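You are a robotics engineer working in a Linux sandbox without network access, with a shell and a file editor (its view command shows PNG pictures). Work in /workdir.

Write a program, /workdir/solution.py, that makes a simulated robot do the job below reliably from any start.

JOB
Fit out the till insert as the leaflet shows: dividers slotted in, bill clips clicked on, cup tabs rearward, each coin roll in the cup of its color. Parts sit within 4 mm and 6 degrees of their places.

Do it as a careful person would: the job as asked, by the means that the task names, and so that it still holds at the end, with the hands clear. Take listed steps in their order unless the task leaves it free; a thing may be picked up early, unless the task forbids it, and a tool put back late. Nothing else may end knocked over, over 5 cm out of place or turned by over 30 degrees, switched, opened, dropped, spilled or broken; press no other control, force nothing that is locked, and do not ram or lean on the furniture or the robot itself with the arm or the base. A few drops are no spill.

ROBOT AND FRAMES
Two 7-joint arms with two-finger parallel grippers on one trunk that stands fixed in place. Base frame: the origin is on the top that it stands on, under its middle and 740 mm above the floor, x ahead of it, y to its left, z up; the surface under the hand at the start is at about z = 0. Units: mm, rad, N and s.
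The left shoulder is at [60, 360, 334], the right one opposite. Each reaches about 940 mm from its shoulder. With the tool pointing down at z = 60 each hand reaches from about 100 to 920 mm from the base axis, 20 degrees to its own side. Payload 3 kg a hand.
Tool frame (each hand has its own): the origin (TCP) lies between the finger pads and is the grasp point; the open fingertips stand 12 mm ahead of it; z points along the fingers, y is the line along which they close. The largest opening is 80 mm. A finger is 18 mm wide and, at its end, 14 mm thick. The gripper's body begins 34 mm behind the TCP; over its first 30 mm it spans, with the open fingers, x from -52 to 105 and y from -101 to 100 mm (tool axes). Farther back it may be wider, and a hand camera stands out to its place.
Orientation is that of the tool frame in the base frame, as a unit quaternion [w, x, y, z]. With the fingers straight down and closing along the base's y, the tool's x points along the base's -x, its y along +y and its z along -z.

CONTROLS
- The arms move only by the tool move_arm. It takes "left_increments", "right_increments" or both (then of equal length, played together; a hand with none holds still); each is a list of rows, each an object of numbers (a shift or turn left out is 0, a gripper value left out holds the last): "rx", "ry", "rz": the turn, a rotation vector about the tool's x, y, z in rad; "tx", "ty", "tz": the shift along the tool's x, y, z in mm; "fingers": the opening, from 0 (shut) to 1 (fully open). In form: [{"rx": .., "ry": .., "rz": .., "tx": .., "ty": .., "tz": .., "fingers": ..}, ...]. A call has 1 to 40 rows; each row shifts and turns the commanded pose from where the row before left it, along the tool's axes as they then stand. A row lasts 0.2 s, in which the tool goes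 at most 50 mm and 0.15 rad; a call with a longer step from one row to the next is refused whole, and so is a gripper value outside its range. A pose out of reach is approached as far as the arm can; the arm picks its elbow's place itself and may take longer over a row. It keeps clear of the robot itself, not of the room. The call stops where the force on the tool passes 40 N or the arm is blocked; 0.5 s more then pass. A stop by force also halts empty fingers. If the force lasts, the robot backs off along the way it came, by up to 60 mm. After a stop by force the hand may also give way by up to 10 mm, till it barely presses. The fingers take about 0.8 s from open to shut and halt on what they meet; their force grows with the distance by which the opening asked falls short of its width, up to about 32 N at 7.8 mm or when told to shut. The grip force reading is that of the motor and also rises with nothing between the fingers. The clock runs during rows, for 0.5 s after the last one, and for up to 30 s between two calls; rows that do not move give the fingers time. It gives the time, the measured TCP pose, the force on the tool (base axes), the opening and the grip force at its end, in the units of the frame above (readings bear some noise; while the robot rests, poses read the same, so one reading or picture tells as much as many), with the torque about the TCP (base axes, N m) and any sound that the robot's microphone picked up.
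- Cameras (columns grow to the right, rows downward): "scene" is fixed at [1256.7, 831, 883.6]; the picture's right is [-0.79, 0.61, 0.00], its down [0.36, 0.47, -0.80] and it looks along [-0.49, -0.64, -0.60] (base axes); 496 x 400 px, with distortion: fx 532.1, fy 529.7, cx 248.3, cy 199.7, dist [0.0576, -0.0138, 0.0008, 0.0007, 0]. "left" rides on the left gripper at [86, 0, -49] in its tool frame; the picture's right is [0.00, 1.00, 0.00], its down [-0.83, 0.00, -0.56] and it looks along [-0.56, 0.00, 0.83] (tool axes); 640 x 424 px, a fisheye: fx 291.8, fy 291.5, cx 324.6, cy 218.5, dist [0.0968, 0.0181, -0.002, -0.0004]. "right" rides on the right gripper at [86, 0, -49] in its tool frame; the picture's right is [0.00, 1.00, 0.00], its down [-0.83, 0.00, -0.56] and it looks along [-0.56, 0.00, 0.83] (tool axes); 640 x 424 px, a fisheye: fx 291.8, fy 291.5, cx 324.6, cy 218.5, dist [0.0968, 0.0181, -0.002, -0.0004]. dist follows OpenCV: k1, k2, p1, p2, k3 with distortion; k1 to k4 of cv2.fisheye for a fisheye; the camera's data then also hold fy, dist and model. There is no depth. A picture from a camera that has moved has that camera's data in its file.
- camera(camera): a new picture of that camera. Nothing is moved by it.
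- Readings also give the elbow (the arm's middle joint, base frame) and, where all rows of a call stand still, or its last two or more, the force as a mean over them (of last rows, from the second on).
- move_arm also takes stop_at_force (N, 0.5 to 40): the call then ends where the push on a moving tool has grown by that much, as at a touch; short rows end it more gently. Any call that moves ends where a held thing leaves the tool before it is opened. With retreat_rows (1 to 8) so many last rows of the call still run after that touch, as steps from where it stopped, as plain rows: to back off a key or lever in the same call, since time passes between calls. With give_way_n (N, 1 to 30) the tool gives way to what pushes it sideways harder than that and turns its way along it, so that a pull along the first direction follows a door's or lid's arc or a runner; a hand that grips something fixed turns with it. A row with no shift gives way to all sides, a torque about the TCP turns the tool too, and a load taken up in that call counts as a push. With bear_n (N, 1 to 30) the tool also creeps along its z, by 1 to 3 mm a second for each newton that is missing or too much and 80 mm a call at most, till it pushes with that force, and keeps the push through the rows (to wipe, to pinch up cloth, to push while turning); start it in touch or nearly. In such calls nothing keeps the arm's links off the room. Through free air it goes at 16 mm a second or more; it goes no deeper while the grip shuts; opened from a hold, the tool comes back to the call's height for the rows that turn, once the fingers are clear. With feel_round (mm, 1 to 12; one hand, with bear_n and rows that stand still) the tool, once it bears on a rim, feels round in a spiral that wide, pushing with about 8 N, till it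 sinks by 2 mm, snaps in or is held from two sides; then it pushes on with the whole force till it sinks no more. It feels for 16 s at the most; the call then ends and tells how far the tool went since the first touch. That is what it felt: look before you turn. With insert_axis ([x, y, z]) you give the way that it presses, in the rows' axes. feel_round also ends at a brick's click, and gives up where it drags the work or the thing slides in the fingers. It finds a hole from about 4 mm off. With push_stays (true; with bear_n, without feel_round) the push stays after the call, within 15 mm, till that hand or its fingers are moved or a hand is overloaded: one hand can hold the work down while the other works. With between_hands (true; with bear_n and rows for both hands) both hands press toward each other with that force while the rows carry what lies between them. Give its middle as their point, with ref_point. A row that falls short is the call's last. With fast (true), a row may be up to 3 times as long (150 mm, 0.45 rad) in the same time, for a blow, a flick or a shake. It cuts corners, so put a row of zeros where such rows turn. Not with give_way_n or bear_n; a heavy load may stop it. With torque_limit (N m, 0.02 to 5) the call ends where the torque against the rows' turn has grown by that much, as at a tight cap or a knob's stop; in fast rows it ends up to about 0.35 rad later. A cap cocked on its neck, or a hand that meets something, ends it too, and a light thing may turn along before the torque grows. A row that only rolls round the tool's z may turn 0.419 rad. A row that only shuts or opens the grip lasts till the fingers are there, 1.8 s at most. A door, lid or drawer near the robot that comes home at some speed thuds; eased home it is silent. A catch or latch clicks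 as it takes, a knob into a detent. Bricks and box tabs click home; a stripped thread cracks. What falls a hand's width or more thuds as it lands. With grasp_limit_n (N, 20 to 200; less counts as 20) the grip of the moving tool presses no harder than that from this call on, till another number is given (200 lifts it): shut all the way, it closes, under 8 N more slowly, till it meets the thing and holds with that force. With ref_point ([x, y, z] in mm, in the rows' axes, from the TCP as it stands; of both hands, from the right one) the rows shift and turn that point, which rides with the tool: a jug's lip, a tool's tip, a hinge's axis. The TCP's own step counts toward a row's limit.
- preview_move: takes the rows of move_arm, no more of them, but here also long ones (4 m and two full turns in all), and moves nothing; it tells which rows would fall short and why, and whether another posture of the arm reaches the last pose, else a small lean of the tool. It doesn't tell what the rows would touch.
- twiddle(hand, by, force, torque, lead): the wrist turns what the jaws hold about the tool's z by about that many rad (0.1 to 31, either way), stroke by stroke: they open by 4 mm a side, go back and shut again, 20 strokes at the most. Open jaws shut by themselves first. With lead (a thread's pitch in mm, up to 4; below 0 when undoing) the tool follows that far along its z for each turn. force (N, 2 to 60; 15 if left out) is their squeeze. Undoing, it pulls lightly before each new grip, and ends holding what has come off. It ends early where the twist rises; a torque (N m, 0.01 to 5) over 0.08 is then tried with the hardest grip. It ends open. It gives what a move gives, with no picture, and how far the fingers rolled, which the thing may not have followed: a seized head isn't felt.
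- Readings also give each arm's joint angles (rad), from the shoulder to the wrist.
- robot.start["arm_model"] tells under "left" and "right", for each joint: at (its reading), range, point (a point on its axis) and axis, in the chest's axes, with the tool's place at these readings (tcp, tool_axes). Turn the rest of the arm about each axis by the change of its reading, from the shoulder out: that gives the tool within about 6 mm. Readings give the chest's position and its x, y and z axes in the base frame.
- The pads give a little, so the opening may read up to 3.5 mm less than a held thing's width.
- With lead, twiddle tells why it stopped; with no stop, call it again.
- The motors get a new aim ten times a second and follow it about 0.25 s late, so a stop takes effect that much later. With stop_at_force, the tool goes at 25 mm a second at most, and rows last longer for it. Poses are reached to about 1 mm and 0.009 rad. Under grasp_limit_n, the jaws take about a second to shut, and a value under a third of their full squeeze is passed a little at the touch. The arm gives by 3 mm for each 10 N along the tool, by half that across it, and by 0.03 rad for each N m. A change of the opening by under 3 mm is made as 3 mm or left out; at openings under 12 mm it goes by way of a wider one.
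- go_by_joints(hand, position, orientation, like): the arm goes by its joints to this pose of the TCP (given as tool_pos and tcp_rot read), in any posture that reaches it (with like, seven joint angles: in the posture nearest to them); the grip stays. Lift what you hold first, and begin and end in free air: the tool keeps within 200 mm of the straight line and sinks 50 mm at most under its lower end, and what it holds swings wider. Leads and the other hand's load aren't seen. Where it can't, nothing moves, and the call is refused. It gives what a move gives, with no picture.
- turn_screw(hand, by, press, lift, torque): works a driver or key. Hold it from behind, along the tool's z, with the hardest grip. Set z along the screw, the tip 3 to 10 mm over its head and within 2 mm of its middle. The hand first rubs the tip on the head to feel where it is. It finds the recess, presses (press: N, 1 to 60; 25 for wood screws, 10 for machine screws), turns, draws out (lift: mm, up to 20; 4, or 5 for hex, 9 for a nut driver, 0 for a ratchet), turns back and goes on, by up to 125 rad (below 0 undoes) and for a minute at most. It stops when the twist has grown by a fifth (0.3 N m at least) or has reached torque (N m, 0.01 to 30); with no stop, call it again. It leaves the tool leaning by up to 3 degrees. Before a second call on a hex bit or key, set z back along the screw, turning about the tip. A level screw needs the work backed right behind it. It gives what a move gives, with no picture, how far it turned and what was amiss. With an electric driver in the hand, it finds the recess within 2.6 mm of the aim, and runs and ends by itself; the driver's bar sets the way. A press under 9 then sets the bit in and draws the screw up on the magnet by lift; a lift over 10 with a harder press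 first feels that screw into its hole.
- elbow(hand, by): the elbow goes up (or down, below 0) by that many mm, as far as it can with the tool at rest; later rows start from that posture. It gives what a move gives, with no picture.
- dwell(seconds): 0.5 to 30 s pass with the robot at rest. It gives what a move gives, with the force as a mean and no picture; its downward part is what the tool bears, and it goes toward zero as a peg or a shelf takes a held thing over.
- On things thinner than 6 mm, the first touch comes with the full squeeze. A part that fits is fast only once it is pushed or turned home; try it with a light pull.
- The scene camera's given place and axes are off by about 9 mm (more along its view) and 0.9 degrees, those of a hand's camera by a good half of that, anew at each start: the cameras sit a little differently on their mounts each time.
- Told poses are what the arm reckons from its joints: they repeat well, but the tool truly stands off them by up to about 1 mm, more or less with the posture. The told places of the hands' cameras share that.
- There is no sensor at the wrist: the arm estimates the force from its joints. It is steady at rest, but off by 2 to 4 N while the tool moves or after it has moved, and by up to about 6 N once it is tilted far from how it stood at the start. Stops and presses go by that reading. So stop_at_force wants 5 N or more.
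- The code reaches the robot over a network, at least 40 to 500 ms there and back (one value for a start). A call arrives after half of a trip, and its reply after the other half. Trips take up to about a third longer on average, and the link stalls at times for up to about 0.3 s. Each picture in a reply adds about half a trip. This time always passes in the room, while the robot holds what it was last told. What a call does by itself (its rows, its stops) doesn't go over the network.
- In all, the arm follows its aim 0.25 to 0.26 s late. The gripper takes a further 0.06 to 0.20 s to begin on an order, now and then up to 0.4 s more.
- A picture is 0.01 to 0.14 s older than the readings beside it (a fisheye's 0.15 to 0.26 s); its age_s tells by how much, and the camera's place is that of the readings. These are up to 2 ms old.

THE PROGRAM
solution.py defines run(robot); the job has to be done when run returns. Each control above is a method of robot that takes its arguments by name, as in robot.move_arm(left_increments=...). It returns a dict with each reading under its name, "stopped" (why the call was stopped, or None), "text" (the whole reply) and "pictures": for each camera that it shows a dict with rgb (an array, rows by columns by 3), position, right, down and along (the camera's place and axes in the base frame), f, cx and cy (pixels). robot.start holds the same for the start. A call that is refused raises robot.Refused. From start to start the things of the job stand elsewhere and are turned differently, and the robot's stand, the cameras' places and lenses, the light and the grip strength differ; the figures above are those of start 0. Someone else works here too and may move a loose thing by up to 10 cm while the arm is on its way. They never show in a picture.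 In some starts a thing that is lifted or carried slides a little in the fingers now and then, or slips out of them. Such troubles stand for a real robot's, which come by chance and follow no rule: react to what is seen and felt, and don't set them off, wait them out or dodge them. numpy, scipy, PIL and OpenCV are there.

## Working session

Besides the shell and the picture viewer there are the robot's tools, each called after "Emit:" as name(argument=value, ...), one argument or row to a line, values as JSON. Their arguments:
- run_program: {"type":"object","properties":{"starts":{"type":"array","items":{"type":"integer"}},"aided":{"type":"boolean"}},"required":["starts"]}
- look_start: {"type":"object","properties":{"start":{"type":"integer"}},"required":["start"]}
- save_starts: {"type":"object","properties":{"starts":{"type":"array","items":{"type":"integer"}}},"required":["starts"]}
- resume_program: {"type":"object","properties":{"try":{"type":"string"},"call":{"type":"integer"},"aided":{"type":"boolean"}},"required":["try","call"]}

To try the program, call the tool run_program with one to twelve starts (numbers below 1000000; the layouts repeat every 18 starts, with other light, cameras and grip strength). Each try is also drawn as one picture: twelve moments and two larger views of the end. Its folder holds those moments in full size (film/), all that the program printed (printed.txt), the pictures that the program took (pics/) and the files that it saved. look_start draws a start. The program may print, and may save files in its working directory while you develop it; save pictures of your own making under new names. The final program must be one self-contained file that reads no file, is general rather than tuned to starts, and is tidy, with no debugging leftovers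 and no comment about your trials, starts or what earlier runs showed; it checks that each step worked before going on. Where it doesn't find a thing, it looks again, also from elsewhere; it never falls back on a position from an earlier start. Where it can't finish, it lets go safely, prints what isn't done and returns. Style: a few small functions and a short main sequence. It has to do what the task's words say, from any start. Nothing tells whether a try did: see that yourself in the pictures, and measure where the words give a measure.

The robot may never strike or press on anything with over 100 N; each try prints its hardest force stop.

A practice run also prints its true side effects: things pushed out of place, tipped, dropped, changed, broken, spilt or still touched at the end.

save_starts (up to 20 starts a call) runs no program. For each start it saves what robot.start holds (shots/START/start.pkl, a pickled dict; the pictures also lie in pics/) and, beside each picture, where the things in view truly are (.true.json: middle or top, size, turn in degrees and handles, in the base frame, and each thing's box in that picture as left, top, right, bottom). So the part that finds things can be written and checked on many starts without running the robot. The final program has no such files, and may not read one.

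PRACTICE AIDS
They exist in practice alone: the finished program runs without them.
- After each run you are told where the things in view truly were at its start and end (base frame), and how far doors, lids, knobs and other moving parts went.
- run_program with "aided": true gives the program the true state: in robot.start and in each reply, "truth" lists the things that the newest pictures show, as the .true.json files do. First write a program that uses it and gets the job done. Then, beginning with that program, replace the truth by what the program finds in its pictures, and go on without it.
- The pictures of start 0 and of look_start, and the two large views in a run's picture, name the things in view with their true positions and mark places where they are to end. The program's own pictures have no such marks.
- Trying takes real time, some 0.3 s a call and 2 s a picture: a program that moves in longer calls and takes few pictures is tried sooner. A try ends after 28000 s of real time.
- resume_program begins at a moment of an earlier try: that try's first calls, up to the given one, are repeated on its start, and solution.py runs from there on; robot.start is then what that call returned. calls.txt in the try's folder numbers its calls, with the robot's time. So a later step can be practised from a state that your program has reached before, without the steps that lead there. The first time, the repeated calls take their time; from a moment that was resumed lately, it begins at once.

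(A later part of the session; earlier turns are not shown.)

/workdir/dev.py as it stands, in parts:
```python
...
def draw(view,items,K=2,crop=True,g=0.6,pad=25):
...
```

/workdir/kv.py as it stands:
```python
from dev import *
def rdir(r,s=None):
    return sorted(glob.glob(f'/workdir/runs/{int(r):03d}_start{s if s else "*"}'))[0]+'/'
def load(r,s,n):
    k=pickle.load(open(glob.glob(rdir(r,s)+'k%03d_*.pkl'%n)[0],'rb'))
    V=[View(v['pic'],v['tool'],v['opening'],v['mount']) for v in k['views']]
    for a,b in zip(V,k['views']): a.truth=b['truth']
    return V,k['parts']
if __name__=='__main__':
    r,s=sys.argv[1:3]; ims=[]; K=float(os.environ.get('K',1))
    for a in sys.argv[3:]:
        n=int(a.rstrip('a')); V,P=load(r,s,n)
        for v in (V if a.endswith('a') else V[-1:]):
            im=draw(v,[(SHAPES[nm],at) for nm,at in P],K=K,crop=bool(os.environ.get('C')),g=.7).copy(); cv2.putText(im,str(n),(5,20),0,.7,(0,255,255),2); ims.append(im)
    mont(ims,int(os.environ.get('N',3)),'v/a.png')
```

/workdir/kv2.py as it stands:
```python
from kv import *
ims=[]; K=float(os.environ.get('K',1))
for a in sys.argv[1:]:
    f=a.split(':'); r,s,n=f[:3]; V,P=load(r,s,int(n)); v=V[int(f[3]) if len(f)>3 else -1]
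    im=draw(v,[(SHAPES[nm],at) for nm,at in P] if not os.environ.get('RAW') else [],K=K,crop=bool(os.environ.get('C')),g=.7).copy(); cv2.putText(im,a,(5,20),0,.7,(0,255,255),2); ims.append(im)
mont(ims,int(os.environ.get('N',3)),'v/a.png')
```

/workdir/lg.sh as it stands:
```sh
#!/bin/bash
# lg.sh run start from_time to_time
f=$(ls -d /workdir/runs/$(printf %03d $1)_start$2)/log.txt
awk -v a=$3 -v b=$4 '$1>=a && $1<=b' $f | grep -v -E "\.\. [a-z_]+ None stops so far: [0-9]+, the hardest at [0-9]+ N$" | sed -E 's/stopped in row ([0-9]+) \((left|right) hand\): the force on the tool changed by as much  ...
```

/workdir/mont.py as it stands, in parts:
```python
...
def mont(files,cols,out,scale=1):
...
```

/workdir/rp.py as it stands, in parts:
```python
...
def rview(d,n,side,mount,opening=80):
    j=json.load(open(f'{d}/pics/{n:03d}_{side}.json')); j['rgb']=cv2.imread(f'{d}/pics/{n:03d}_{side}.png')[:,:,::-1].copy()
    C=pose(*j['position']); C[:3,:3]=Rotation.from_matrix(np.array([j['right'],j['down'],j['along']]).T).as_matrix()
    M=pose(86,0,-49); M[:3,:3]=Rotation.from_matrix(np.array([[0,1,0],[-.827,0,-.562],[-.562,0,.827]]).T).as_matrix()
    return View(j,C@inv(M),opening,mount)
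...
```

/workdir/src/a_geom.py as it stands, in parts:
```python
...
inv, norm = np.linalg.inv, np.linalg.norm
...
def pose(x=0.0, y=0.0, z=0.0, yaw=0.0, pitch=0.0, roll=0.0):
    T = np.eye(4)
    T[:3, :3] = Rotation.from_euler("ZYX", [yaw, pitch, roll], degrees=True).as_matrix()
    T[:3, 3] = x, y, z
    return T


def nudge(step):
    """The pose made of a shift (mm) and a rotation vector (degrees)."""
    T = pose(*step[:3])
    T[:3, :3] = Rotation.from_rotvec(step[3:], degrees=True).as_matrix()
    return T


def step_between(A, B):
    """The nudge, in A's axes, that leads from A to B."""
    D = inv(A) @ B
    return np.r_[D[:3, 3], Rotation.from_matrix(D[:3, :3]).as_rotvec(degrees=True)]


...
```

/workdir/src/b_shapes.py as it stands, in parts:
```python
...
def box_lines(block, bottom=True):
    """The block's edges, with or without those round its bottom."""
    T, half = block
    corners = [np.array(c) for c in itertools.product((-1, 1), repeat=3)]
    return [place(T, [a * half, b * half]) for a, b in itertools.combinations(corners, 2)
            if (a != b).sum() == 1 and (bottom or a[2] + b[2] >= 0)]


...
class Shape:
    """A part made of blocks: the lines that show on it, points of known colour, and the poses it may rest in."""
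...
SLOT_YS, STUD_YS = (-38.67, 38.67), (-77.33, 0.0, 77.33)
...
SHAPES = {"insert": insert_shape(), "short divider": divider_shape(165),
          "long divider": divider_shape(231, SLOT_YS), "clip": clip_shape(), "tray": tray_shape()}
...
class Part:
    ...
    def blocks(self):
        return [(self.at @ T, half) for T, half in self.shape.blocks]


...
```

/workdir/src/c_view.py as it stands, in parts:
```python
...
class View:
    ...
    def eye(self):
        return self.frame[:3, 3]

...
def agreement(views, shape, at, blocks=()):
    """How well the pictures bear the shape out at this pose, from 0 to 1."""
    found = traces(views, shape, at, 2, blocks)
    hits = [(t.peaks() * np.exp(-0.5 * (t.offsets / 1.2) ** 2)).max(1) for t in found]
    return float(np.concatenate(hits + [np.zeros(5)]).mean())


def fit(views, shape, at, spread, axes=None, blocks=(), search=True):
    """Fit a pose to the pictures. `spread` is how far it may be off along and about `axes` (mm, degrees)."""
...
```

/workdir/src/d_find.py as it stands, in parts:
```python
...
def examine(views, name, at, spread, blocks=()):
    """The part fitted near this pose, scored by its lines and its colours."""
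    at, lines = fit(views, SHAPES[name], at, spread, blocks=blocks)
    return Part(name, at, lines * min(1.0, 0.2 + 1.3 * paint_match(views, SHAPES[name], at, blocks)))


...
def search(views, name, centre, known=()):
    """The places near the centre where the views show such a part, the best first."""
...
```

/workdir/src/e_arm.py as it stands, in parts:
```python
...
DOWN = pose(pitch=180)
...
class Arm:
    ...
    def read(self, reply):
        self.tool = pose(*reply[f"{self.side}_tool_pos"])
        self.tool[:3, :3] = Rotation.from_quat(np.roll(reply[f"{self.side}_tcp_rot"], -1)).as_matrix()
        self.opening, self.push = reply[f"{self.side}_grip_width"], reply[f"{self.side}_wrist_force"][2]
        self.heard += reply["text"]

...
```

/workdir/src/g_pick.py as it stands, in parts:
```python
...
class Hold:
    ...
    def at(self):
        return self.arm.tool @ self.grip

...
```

```bash
cd /workdir; cat > t_rib.py <<'E'
from kv import *
from rp import rview,f
import re
L=SHAPES['long divider']
def ribshape(mode):
    ribs=L.blocks[1:]
    if mode=='all': lines=sum((box_lines(r,False) for r in ribs),[])
    if mode=='top': lines=[l for r in ribs for l in box_lines(r,False) if l[:,2].min()>30 and l[:,1].max()>5]
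    if mode=='out': lines=[l for r in ribs for l in box_lines(r,False) if l[:,1].max()>5]
    return Shape(L.blocks,lines,1.5,[],[])
R={m:ribshape(m) for m in ('all','top','out')}
def marg(V,at,blocks=()):
    out=[]
    for m,s in R.items():
        a,b=[agreement(V,s,at@pose(yaw=y),blocks) for y in (0,180)]; out+=[a,b]
    a,b=[fit(V,L,at@pose(yaw=y),[1.5,1,1,1,1,1],blocks=blocks,search=False)[1] for y in (0,180)]
    return out+[a,b]
if __name__=='__main__':
  res=collections.defaultdict(list)
  for d in sorted(glob.glob('runs/02[458]_*')+glob.glob('runs/03[012]_*')):
    if not os.path.exists(d+'/log.txt'): continue
    r,s=re.findall(r'\d+',d); cnt=collections.Counter()
    for k in sorted(glob.glob(d+'/k0[0-2]*_*.pkl')):
        n,tag=re.findall(r'k(\d+)_(\w+)',k)[0]
        if tag not in('refit','hand','home'): continue
        V,P=load(r,s,int(n))
        if not P or P[0][0]!='long divider': continue
        cnt[tag]+=1; res[tag,cnt[tag]].append((f'{r}:{s}:{n}',marg(V,P[0][1])))
  for key,v in res.items():
    A=np.array([x[1] for x in v]); D=A[:,::2]-A[:,1::2]
    print(key,len(v),'right',A[:,::2].mean(0),'wrong',A[:,1::2].mean(0),'min margin',D.min(0),[v[i][0] for i in D.argmin(0)])
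E
python3 t_rib.py
```

```text
('refit', 1) 52 right [0.6  0.34 0.48 0.76] wrong [0.43 0.05 0.19 0.72] min margin [-0.15  0.09  0.06 -0.01] ['025:46:003', '032:64:003', '024:46:003', '025:37:003']
('refit', 2) 52 right [0.61 0.4  0.52 0.75] wrong [0.4  0.06 0.18 0.68] min margin [-0.09  0.16  0.03  0.03] ['028:49:004', '028:56:004', '028:53:004', '025:48:004']
('hand', 1) 52 right [0.51 0.27 0.47 0.67] wrong [0.3  0.09 0.09 0.58] min margin [-0.2  -0.1  -0.04 -0.04] ['031:70:006', '024:41:005', '030:59:006', '030:59:006']
('hand', 2) 52 right [0.16 0.17 0.16 0.38] wrong [0.09 0.14 0.06 0.29] min margin [-0.03 -0.09 -0.    0.06] ['030:56:012', '028:56:008', '025:42:008', '031:69:009']
('hand', 3) 52 right [0.53 0.31 0.49 0.68] wrong [0.3  0.08 0.08 0.58] min margin [-0.14 -0.04 -0.05 -0.04] ['028:49:009', '028:56:009', '030:59:010', '030:59:010']
('home', 1) 51 right [0.45 0.41 0.49 0.62] wrong [0.46 0.05 0.28 0.62] min margin [-0.16  0.26  0.09 -0.05] ['028:53:011', '028:53:011', '031:64:012', '028:53:011']
('hand', 4) 3 right [0.3  0.05 0.15 0.45] wrong [0.11 0.11 0.08 0.45] min margin [-0.15 -0.14 -0.07 -0.04] ['030:59:012', '024:41:010', '030:59:012', '031:71:012']
('hand', 5) 3 right [0.12 0.13 0.12 0.37] wrong [0.09 0.06 0.04 0.29] min margin [0.   0.03 0.05 0.06] ['031:71:015', '031:71:015', '031:71:015', '024:41:013']
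('hand', 6) 3 right [0.32 0.02 0.19 0.49] wrong [0.16 0.13 0.15 0.51] min margin [-0.27 -0.15 -0.24 -0.09] ['030:59:016', '031:71:016', '030:59:016', '030:59:016']
('hand', 7) 3 right [0.39 0.04 0.3  0.55] wrong [0.13 0.11 0.12 0.51] min margin [-0.23 -0.17 -0.2  -0.08] ['030:59:017', '024:41:015', '030:59:017', '030:59:017']
('hand', 8) 3 right [0.13 0.17 0.13 0.37] wrong [0.09 0.07 0.05 0.29] min margin [0.01 0.07 0.06 0.07] ['024:41:018', '030:59:020', '024:41:018', '031:71:021']
('hand', 9) 3 right [0.43 0.04 0.33 0.56] wrong [0.14 0.05 0.14 0.55] min margin [-0.29 -0.02 -0.3  -0.1 ] ['030:59:021', '030:59:021', '030:59:021', '030:59:021']
('hand', 10) 1 right [0.03 0.06 0.03 0.35] wrong [0.19 0.05 0.09 0.43] min margin [-0.16  0.01 -0.06 -0.07] ['030:59:023', '030:59:023', '030:59:023', '030:59:023']
('hand', 11) 1 right [0.19 0.19 0.19 0.4 ] wrong [0.09 0.13 0.05 0.3 ] min margin [0.1  0.06 0.15 0.1 ] ['030:59:026', '030:59:026', '030:59:026', '030:59:026']
('hand', 12) 1 right [0.04 0.06 0.04 0.35] wrong [0.43 0.08 0.45 0.53] min margin [-0.39 -0.02 -0.42 -0.18] ['030:59:027', '030:59:027', '030:59:027', '030:59:027']
('hand', 13) 1 right [0.05 0.08 0.05 0.34] wrong [0.39 0.07 0.44 0.52] min margin [-0.35  0.02 -0.39 -0.19] ['030:59:028', '030:59:028', '030:59:028', '030:59:028']
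```

```bash
cd /workdir; cat > t_rib2.py <<'E'
from t_rib import *
ims=[]
for a in sys.argv[1:]:
    r,s,n=a.split(':')[:3]; V,P=load(r,s,int(n)); v=V[int(a.split(':')[3]) if a.count(':')>2 else -1]
    im=draw(v,[(R['top'],P[0][1]),(R['top'],P[0][1]@pose(yaw=180))],K=4,pad=60,g=.7).copy(); 
    if im.shape[1]>im.shape[0]: im=np.rot90(im).copy()
    im=im[:1000]; cv2.putText(im,a,(5,20),0,.6,(0,255,255),2); ims.append(im)
mont(ims,6,'v/a.png')
E
python3 t_rib2.py 32:64:3 32:64:4 28:56:4 28:53:11:0 28:53:11:1 24:46:3; W=150 ./lg.sh 030 59 100 330 | grep -v kept | head -60
```

```text
ls: cannot access '/workdir/runs/024_start59': No such file or directory
awk: fatal: cannot open file `/log.txt' for reading: No such file or directory
```

View /workdir/v/a.png

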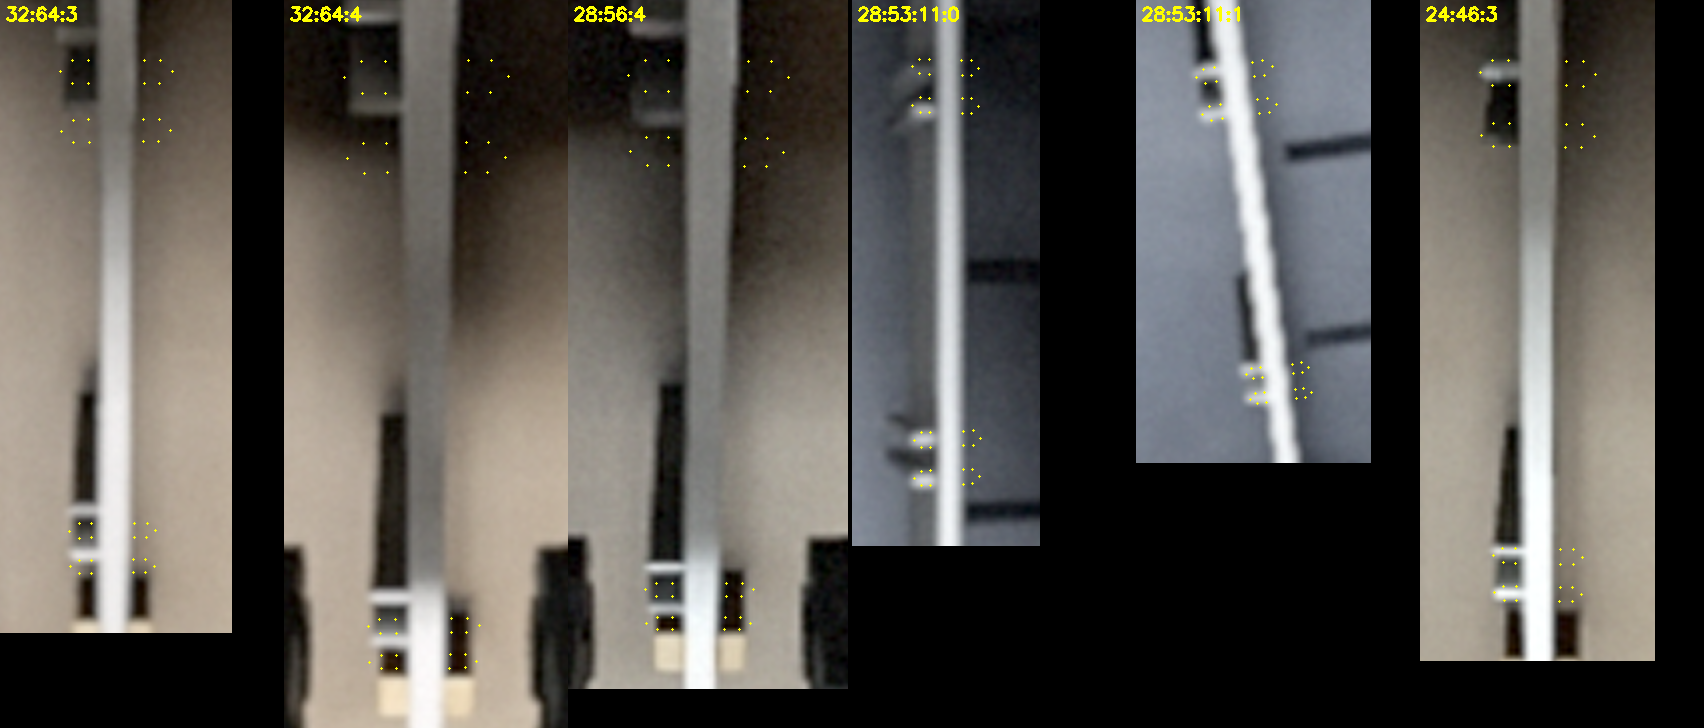

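```bash
cd /workdir; cat > t_rib3.py <<'E'
from kv import *
from rp import rview,f
import re
L=SHAPES['long divider']
def ribshape(z,a,b,y0=3.5):
    lines=[np.array([[x+s*d,y0-1,z],[x+s*d,8,z]]) for x in SLOT_YS for s in (-1,1) for d in (a,b)]
    return Shape(L.blocks[:1],lines,1.2,[],[])
R=[ribshape(36,3,6),ribshape(36,3.6,6),ribshape(35,3,5.6)]
def marg(V,at,blocks=()):
    return [max(agreement(V,s,at@pose(x,yaw=y),blocks) for x in (-3,-1.5,0,1.5,3)) for s in R for y in (0,180)]
res=collections.defaultdict(list)
for d in sorted(glob.glob('runs/02[458]_*')+glob.glob('runs/03[012]_*')):
    if not os.path.exists(d+'/log.txt'): continue
    r,s=re.findall(r'\d+',d); cnt=collections.Counter(); S=[]
    for k in sorted(glob.glob(d+'/k0[0-2]*_*.pkl')):
        n,tag=re.findall(r'k(\d+)_(\w+)',k)[0]
        if tag not in('refit','survey','home'): continue
        V,P=load(r,s,int(n))
        if tag=='survey': S.append((n,V)); continue
        if not P or P[0][0]!='long divider': continue
        cnt[tag]+=1; res[tag,cnt[tag]].append((f'{r}:{s}:{n}',marg(V,P[0][1])))
        if tag=='home': res['home top',0].append((f'{r}:{s}:{n}',marg(V[:1],P[0][1])))
        if tag=='refit' and cnt[tag]==1:
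            for m,W in S:
                if norm(W[2].eye[1]-P[0][1][1,3])<150:
                    at=examine(W,'long divider',P[0][1],[3,3,3,1,1,1]).at
                    res['survey',0].append((f'{r}:{s}:{m}',marg(W,at)))
                    for i in range(3): res['survey',i+1].append((f'{r}:{s}:{m}',marg(W[i:i+1],at)))
for key,v in res.items():
    A=np.array([x[1] for x in v]); D=A[:,::2]-A[:,1::2]
    print(key,len(v),'right',A[:,::2].mean(0),'wrong',A[:,1::2].mean(0),'min margin',D.min(0),[v[i][0] for i in D.argmin(0)])
d='runs/033_start1010'; m=nudge([1.06,2.8,-0.7,0.63,0.39,0.58])
for ns in ((59,63,66),(92,96,99)):
    V=[rview(d,n,'left',m) for n in ns]; at=examine(V,'long divider',pose(447,352,4,90),[3,3,3,1,1,1]).at
    print(ns,np.array(marg(V,at)))
E
python3 t_rib3.py; cat lg.sh
```

```text
('refit', 1) 52 right [0.42 0.43 0.42] wrong [0.04 0.04 0.04] min margin [0.12 0.11 0.14] ['028:53:003', '028:53:003', '028:53:003']
('survey', 0) 53 right [0.3 0.3 0.3] wrong [0. 0. 0.] min margin [0.15 0.16 0.16] ['024:39:002', '024:39:002', '024:39:002']
('survey', 1) 53 right [0.14 0.16 0.14] wrong [0. 0. 0.] min margin [0. 0. 0.] ['024:37:002', '024:37:002', '024:37:002']
('survey', 2) 53 right [0.21 0.21 0.21] wrong [0. 0. 0.] min margin [0. 0. 0.] ['024:39:002', '024:39:002', '024:39:002']
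('survey', 3) 53 right [0.45 0.44 0.46] wrong [0.01 0.01 0.01] min margin [0.32 0.3  0.33] ['030:59:003', '032:69:002', '030:59:003']
('refit', 2) 52 right [0.37 0.39 0.42] wrong [0.08 0.09 0.08] min margin [0.09 0.06 0.12] ['028:53:004', '028:53:004', '028:53:004']
('home', 1) 51 right [0.4  0.41 0.44] wrong [0.04 0.05 0.03] min margin [0.25 0.27 0.31] ['032:71:011', '032:71:011', '032:71:011']
('home top', 0) 51 right [0.43 0.41 0.47] wrong [0.07 0.07 0.06] min margin [0.23 0.22 0.28] ['025:49:011', '032:71:011', '031:64:012']
(59, 63, 66) [0.23 0.   0.23 0.   0.25 0.  ]
(92, 96, 99) [0.27 0.01 0.25 0.01 0.28 0.  ]
#!/bin/bash
# lg.sh run start from_time to_time
f=$(ls -d /workdir/runs/$(printf %03d $1)_start$2)/log.txt
awk -v a=$3 -v b=$4 '$1>=a && $1<=b' $f | grep -v -E "\.\. [a-z_]+ None stops so far: [0-9]+, the hardest at [0-9]+ N$" | sed -E 's/stopped in row ([0-9]+) \((left|right) hand\): the force on the tool changed by as much as was asked; the commanded pose now lies on the row.s line, as far along as the tool got/TOUCH r\1/g; s/ time: .*//; s/ +/ /g' | awk '/ kept /{printf " #%s", $4; next} {printf "\n%s", substr($0,1,'${W:-170}')}'; echo
```

```bash
cd /workdir; W=150 ./lg.sh 30 59 100 420 | grep -v "^$" | head -90
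```

```text
 106 c54 survey 290 short divider (0.70 <590.1 226.6 4.3 | 1.1 -0.5 -2.5>) (0.70 <590.1 268.2 4.0 | 0.5 -0.8 0.3>) (0.31 <644.8 88.2 1.5 | -92.0 -3.1 
 106 c54 survey 290 long divider (0.65 <433.7 339.0 5.2 | 90.5 -0.2 0.6>)
 106 c54 survey 290 clip (0.66 <577.7 325.3 42.5 | 0.6 0.2 -0.1>) (0.60 <522.0 502.8 11.8 | -13.4 -9.5 -86.6>) (0.59 <577.0 383.5 42.4 | -0.1 0.2 2.3>
 106 c54 survey 290 tray (0.56 <547.8 340.1 -1.5 | 0.7 -0.2 -0.1>)
 106 c54 survey 290 green roll (0.78 <509.5 323.6 14.1 | -23.0 0.8 -0.0>)
 106 c54 survey 290 orange roll (0.80 <508.3 379.6 16.7 | -179.2 0.4 0.0>) #3
 106 c54 grasp 0 long divider 4.63 <433.7 339.0 5.2 | 90.5 -0.2 0.6> <0.0 0.0 31.0 | -0.0 0.0 180.0> (20 4 0)
 140 c59 refit long divider 0.70 [0.6 -0.8 0.6 -0.3 -0.1 0.0] #4
 146 c63 refit long divider 0.60 [-0.1 -0.1 -0.1 0.1 -0.2 0.1] #5
 152 c68 closed long divider 3.30 [-0.4 -0.8 -0.4 0.4 -0.1 0.1]
 164 c74 truth long divider [548.0, 48.0, 77.0] 91.00 0
 164 c74 in hand long divider 0.33 [-0.0 -1.5 -0.0 -0.0 -0.0 0.1] w 3.30 #6
 164 c74 insert 0.74 [2.6 0.4 0.2 0.0 0.1 -0.2] #7
 168 c77 insert 0.63 [-3.0 0.2 0.1 0.0 -0.0 0.2] #8
 168 c77 in hand long divider 0.60 [2.1 0.0 1.3 0.0 1.1 -0.0] w 3.30 #9
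 168 c77 in hand long divider 0.34 [0.0 -0.2 -0.0 -0.0 -0.0 0.1] w 3.30 #10
 172 c81 stage (-2 25 11) True [-2.1 -0.6 30.7 -0.1 3.0 0.1]
 174 c82 stage (2.30 25 11) True [-0.7 -0.5 31.4 -0.2 3.2 0.2]
 174 c83 stage (2.30 23 0) True [0.1 -1.7 26.0 -0.3 1.4 0.0]
 176 c84 stage (1 18 0) True [0.6 -1.8 20.8 -0.3 1.4 0.0]
 177 c85 .. move_arm TOUCH r5 TOUCH r5
 177 c85 stage (0.50 -4 0) False [0.0 -1.7 15.4 -0.3 0.9 0.0]
 188 c91 truth till insert [507.0, 49.0, 22.0] 92.00 0
 188 c91 truth long divider [450.0, 448.0, 285.0] 140.00 6 #11
 188 c91 find insert 0.63 <506.4 49.1 0.4 | 1.9 0.3 0.2>
 204 c96 truth long divider [549.0, 47.0, 78.0] 92.00 7
 204 c96 in hand long divider 0.34 [0.0 -0.3 -0.0 0.0 -0.0 0.5] w 3.30 #12
 204 c96 insert 0.74 [2.7 0.6 0.2 0.0 0.1 -0.3] #13
 207 c99 insert 0.63 [-2.5 0.2 -0.0 -0.0 -0.0 0.2] #14
 207 c99 in hand long divider 0.65 [1.9 0.0 1.2 -0.0 -7.0 -0.0] w 3.30 #15
 207 c99 in hand long divider 0.36 [0.0 -0.3 -0.0 0.0 0.0 -0.3] w 3.30 #16
 219 c105 truth long divider [552.0, 46.0, 80.0] 92.00 1
 219 c105 in hand long divider 0.38 [0.0 0.1 0.0 0.0 0.0 -0.2] w 3.30 #17
 219 c105 insert 0.75 [-0.2 -0.0 0.2 0.0 0.1 0.0] #18
 223 c108 insert 0.67 [-2.6 0.2 0.0 0.0 -0.0 0.1] #19
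 223 c108 in hand long divider 0.61 [-0.7 0.0 0.9 0.0 -0.1 -0.0] w 3.30 #20
 223 c108 in hand long divider 0.37 [0.0 -0.1 0.0 0.0 -0.0 -0.0] w 3.30 #21
 228 c112 stage (-2 25 11) True [-1.7 -0.2 30.7 0.0 2.7 0.1]
 229 c113 stage (2.30 25 11) True [0.5 -0.1 31.4 0.0 2.8 0.1]
 230 c114 stage (2.30 23 0) True [1.2 -0.2 26.0 0.1 0.8 0.0]
 231 c115 stage (1 18 0) True [0.6 -1.2 21.0 0.0 0.9 0.1]
 233 c116 .. move_arm TOUCH r5 TOUCH r5
 233 c116 stage (0.50 -4 0) False [0.8 -0.7 12.6 0.3 0.6 0.1]
 244 c122 truth till insert [507.0, 51.0, 22.0] 92.00 0
 244 c122 truth long divider [451.0, 447.0, 286.0] 140.00 14 #22
 244 c122 find insert 0.61 <506.6 50.6 0.3 | 2.2 0.2 0.0>
 260 c127 truth long divider [551.0, 48.0, 82.0] 93.00 8
 260 c127 in hand long divider 0.34 [0.0 -0.2 -0.0 -0.0 -0.0 0.5] w 3.30 #23
 260 c127 insert 0.75 [2.4 0.4 0.2 0.0 0.0 -0.2] #24
 264 c130 insert 0.65 [-2.3 0.3 0.1 0.0 -0.0 0.2] #25
 264 c130 in hand long divider 0.66 [1.0 0.0 0.0 0.0 -8.0 -0.0] w 3.30 #26
 264 c130 in hand long divider 0.33 [-0.0 -0.2 -0.0 0.0 0.0 -0.2] w 3.30 #27
 275 c136 truth long divider [553.0, 48.0, 79.0] 93.00 0
 275 c136 in hand long divider 0.34 [0.0 -0.0 0.0 0.0 0.0 -0.1] w 3.30 #28
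 275 c136 insert 0.77 [-0.0 0.4 0.1 0.0 0.1 0.0] #29
 280 c139 insert 0.68 [-2.1 0.2 0.1 0.0 -0.0 0.1] #30
 280 c139 in hand long divider 0.59 [0.0 0.0 1.0 0.0 0.4 -0.0] w 3.30 #31
 280 c139 in hand long divider 0.36 [-0.0 -0.0 -0.0 0.0 -0.0 -0.0] w 3.30 #32
 284 c143 stage (-2 25 11) True [-1.6 -0.2 29.9 -0.3 2.5 -0.1]
 285 c144 stage (2.30 25 11) True [-0.0 0.1 31.3 -0.3 2.7 -0.1]
 286 c145 stage (2.30 23 0) True [0.1 -0.6 26.6 -0.1 0.4 -0.4]
 287 c146 stage (1 18 0) True [0.2 -0.6 19.6 -0.1 1.1 -0.4]
 289 c147 .. move_arm TOUCH r5 TOUCH r5
 289 c147 stage (0.50 -4 0) False [0.1 -0.8 12.5 -0.1 0.7 -0.4]
 300 c153 truth long divider [452.0, 445.0, 286.0] 140.00 21 #33
 300 c153 find insert 0.63 <506.5 51.6 0.5 | 2.4 0.2 0.1>
 317 c158 in hand long divider 0.36 [-0.0 0.6 0.0 -0.0 -0.0 0.2] w 3.30 #34
 317 c158 insert 0.78 [2.8 0.6 0.3 0.0 0.1 -0.2] #35
 321 c161 truth long divider [550.0, 46.0, 82.0] 93.00 8
 321 c161 insert 0.67 [-2.6 0.2 0.0 0.0 -0.0 0.1] #36
 321 c161 in hand long divider 0.63 [-0.6 -0.0 -0.7 -0.0 -8.2 0.0] w 3.30 #37
 321 c161 TROUBLE the long divider has slipped in the hand
 338 c167 .. move_arm TOUCH r32 TOUCH r32
 338 c167 put down 37.80
 347 c174 truth long divider [436.0, 325.0, 31.0] 94.00 6 #38
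 347 c174 find insert 0.63 <506.8 51.7 0.6 | 2.4 0.3 0.2>
 358 c180 insert 0.73 [0.2 0.3 0.3 0.0 0.1 -0.1] #39
 358 c180 home? long divider 0.08 [1.4 -0.3 0.2 -0.0 1.9 -2.2] #40
 373 c189 insert 0.70 [-0.2 -0.0 0.3 -0.0 0.1 0.0] #41
 373 c189 home? long divider 0.05 [0.0 -0.9 15.0 0.2 8.3 1.9] #42
 385 c198 survey -290 short divider
 385 c198 survey -290 long divider (0.42 <538.6 -351.0 6.0 | 179.9 0.1 0.0>)
 385 c198 survey -290 clip
 385 c198 survey -290 tray (0.33 <527.8 -239.8 -3.9 | 180.0 1.6 -0.0>)
 385 c198 survey -290 blue cup (0.69 <594.0 -236.8 4.3 | -4.3 0.2 0.5>) (0.30 <464.8 -236.6 4.9 | 4.9 -0.0 0.3>)
 385 c198 survey -290 green cup (0.71 <593.9 -325.4 4.3 | -1.0 0.2 -0.4>)
 385 c198 survey -290 orange cup (0.76 <464.6 -325.2 4.5 | 2.1 -0.3 -0.5>)
 385 c198 survey -290 grey cup (0.66 <464.8 -236.6 4.9 | 4.9 -0.0 0.3>) (0.37 <256.1 11.1 3.6 | 147.7 -4.8 -1.5>)
 385 c198 survey -290 blue roll (0.58 <469.7 -147.6 16.1 | -0.3 -0.5 0.0>)
 385 c198 survey -290 green roll
```

```bash
cd /workdir; python3 - <<'E'
import glob,re
for d in sorted(glob.glob('runs/02[458]_*')+glob.glob('runs/03[012]_*')):
    try: L=open(d+'/log.txt').read().split('\n')
    except: continue
    out=[];name=None
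    for i,l in enumerate(L):
        m=re.search(r'in hand (long|short) divider',l)
        if m: name=m[1]
        m=re.search(r'stage \((.*?)\) (False|True) \[(.*)\]',l)
        if m and (m[2]=='False' or '-4' in m[1]):
            v=m[3].split(); h=float(v[2])
            out.append(f"{name[0]}{h:.0f}"+(f"!({m[1]}|{v[0]} {v[1]} p{v[4]})" if h>=3 else ''))
    if any('!' in o for o in out): print(d[5:],' '.join(out))
E
```

```text
024_start41 l4!(0.50 -4 0|-0.6 -0.6 p-0.5) l5!(0.50 -4 0|1.1 -0.4 p-0.1) l3 s1 s0
024_start44 l0 s0 s10!(0.50 -4 0|-0.5 0.5 p0.2) s0
028_start57 l-0 s1 s3!(0.50 -4 0|-1.7 0.6 p0.2) s2
030_start59 l15!(0.50 -4 0|0.0 -1.7 p0.9) l13!(0.50 -4 0|0.8 -0.7 p0.6) l12!(0.50 -4 0|0.1 -0.8 p0.7) l3 s1 s0
031_start71 l3!(0.50 -4 0|1.9 0.2 p-0.8) l4!(0.50 -4 0|-0.1 -1.5 p-0.3) l2 s2 s-0
```

```bash
cd /workdir; K=1.5 N=2 python3 kv2.py 30:59:6 31:71:6 30:59:9 30:58:6; grep -h "in hand long" runs/02[58]*/log.txt runs/03*/log.txt | awk '{print $7}' | sort -n | head -30 | tr '\n' ' '
```

```text
0.33 0.33 0.34 0.34 0.34 0.34 0.36 0.36 0.36 0.37 0.38 0.40 0.41 0.44 0.47 0.47 0.49 0.49 0.53 0.53 0.56 0.56 0.56 0.56 0.56 0.56 0.57 0.57 0.58 0.58 
```

View /workdir/v/a.png

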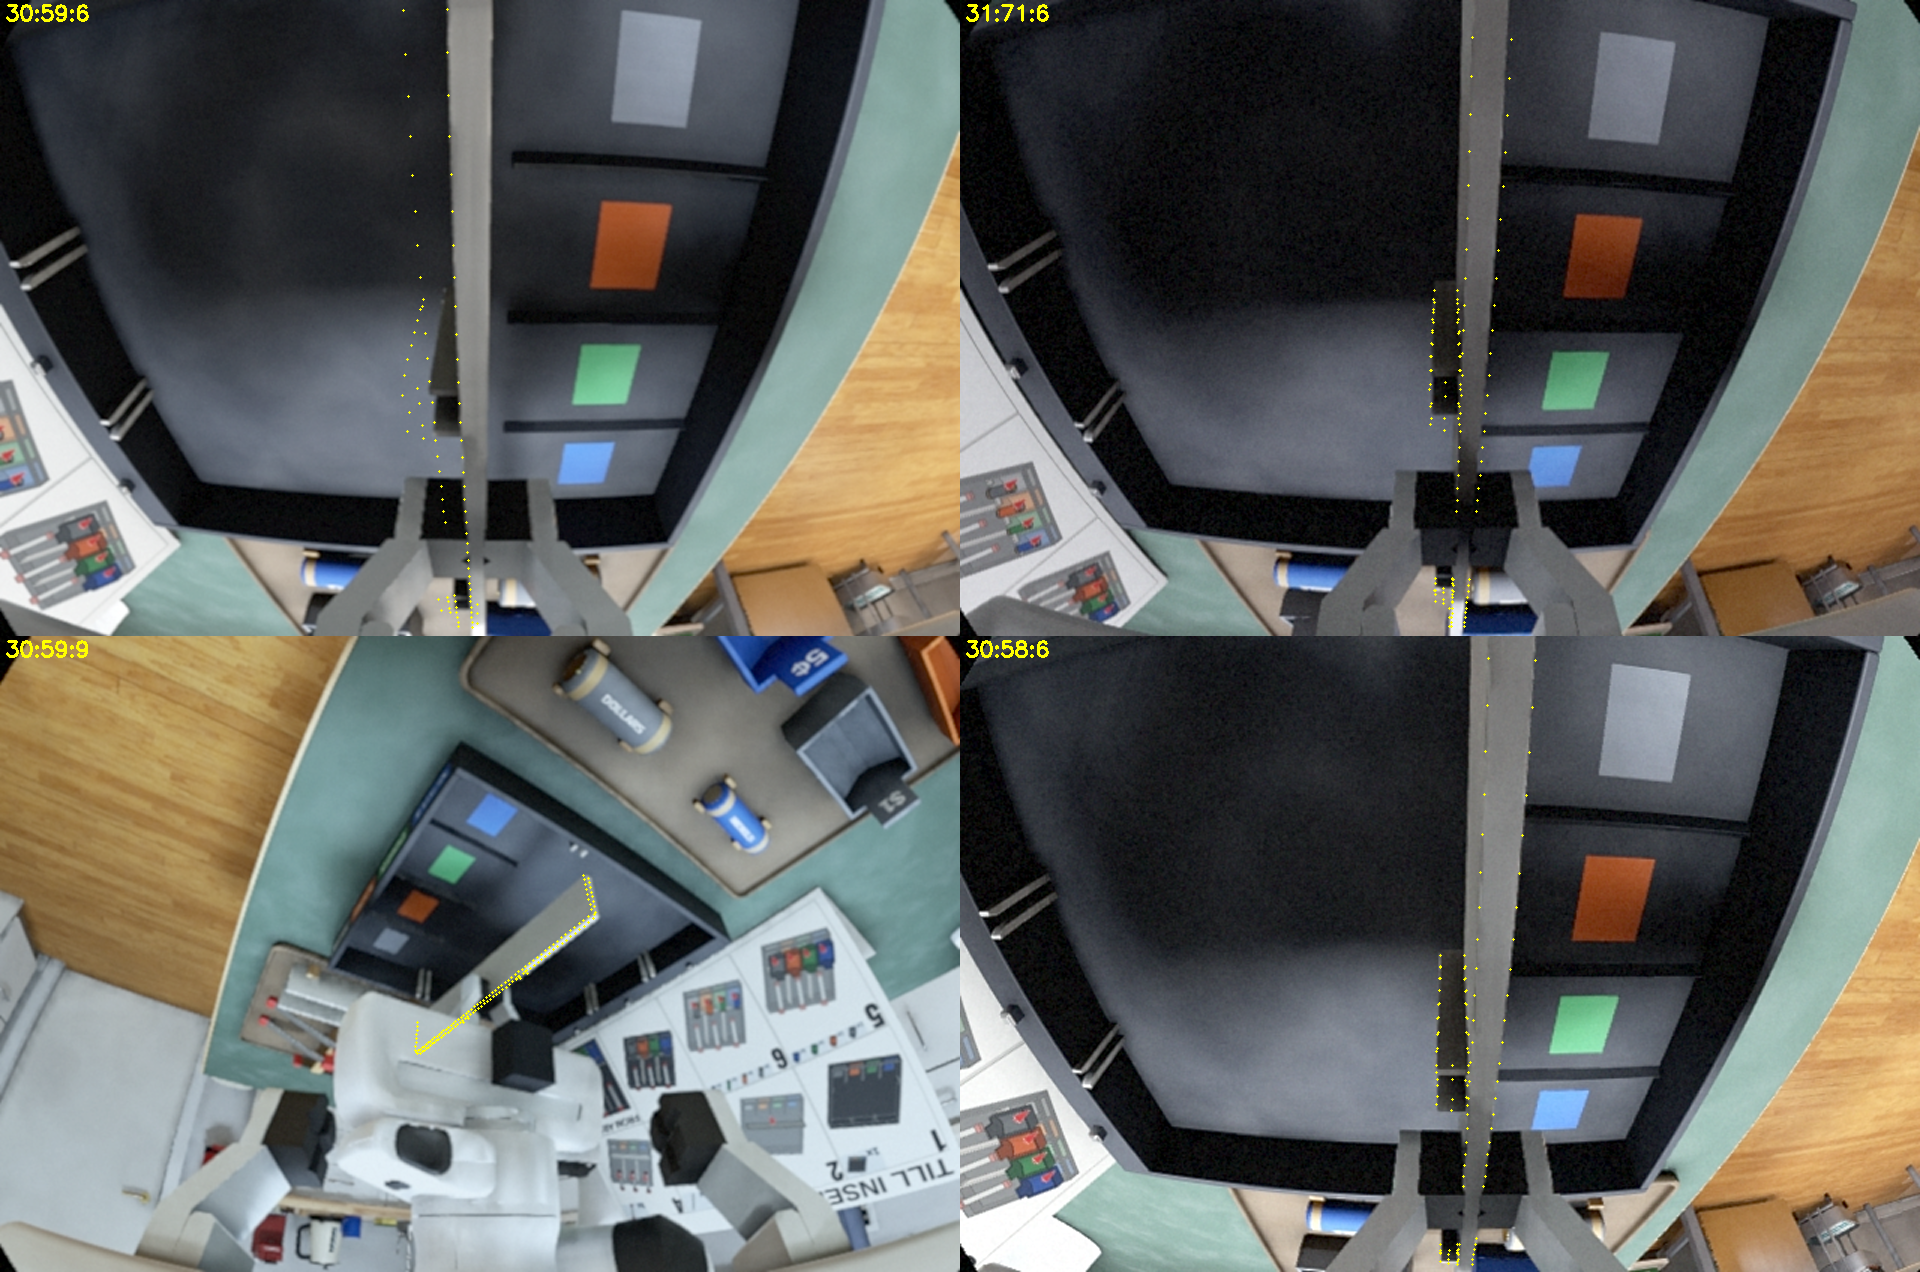

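```bash
cd /workdir; cat > t_hand.py <<'E'
from kv import *
for a in sys.argv[1:]:
    r,s,n=a.split(':'); V,P=load(r,s,int(n)); name,at=P[0]; k=pickle.load(open(glob.glob(rdir(r,s)+'k%03d_*.pkl'%int(n))[0],'rb')); tool=k['views'][0]['tool']
    g=inv(tool)@at; print(a,name,'grip',step_between(inv(pose(0,0,31)@DOWN),g), 'y in tool',g[1,3], 'mount',step_between(np.eye(4),V[0].mount))
    g0=pose(y=-g[1,3])@g
    print(np.array([agreement(V,SHAPES[name],tool@pose(y=y)@g0) for y in np.arange(-4,4.1,.5)]))
    for y in (-3,-1.5,0,1.5,3):
        t,sc=fit(V,SHAPES[name],tool@pose(y=y)@g0,(0,2.2,0,.1,0,.5),tool); u,sd=fit(V,SHAPES[name],tool@pose(y=y)@g0,(0,1,0,.1,0,.5),tool)
        print('   ',y,round((inv(tool)@t)[1,3],2),round(sc,2),'|',round((inv(tool)@u)[1,3],2),round(sd,2))
E
python3 t_hand.py 30:59:6 31:71:6 30:58:6 24:41:5; grep -h calibrated runs/030_start59/log.txt
```

```text
30:59:6 long divider grip [ -0.44  -1.51  -0.37   0.11  -0.   179.86] y in tool -1.5095025376075455 mount [ 2.93 -1.2  -1.11  0.22 -0.08 -0.28]
[0.1  0.09 0.06 0.07 0.16 0.33 0.13 0.06 0.05 0.07 0.09 0.14 0.32 0.7  0.32 0.1  0.09]
    -3 -1.68 0.34 | -1.71 0.34
    -1.5 -1.66 0.34 | -1.65 0.34
    0 2.44 0.7 | -1.56 0.34
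    1.5 2.49 0.7 | 2.45 0.7
    3 2.45 0.7 | 2.52 0.7
31:71:6 long divider grip [   0.03    0.35    0.16   -0.02    0.01 -179.59] y in tool 0.3493706307442608 mount [-5.4  -0.99 -7.15  0.42  0.57 -0.69]
[0.31 0.21 0.1  0.1  0.12 0.12 0.2  0.29 0.48 0.48 0.27 0.13 0.13 0.1  0.12 0.16 0.23]
    -3 0.36 0.51 | -3.93 0.32
    -1.5 0.37 0.51 | 0.29 0.51
    0 0.38 0.51 | 0.37 0.51
    1.5 0.39 0.51 | 0.43 0.5
    3 0.41 0.51 | 3.83 0.23
30:58:6 long divider grip [   0.96   -0.45   -0.22    0.27    0.   -179.51] y in tool -0.4523253895091557 mount [-6.19 -6.59 -0.48 -0.54 -0.05 -0.87]
[0.12 0.09 0.11 0.09 0.15 0.12 0.27 0.66 0.33 0.15 0.11 0.12 0.12 0.09 0.12 0.21 0.18]
    -3 -0.42 0.66 | -4.76 0.28
    -1.5 -0.41 0.66 | -0.45 0.66
    0 -0.4 0.66 | -0.39 0.66
    1.5 -0.39 0.66 | -0.32 0.66
    3 -0.38 0.66 | 4.35 0.28
24:41:5 long divider grip [  0.08   1.72  -0.49   0.14   0.01 179.64] y in tool 1.719793906336463 mount [-0.87 -2.81 -2.2   0.12  0.73  0.23]
[0.12 0.11 0.15 0.29 0.32 0.12 0.05 0.08 0.09 0.12 0.2  0.49 0.47 0.2  0.09 0.07 0.11]
    -3 -2.25 0.39 | -2.28 0.39
    -1.5 1.74 0.58 | -2.25 0.4
    0 1.75 0.57 | 1.71 0.57
    1.5 1.73 0.57 | 1.75 0.58
    3 1.74 0.57 | 1.76 0.57
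  28 c19 calibrated left [7.1 7.3 7.1 6.9 7.0] [2.9 -1.2 -1.1 0.2 -0.1 -0.3] <508.0 48.1 -0.0 | 1.4 0.0 0.0>
  52 c35 calibrated right [7.2 6.9 7.4 7.1 6.7] [-1.5 1.6 -3.2 0.1 0.3 -0.2] <506.3 47.4 0.2 | 1.6 0.0 0.0>
```

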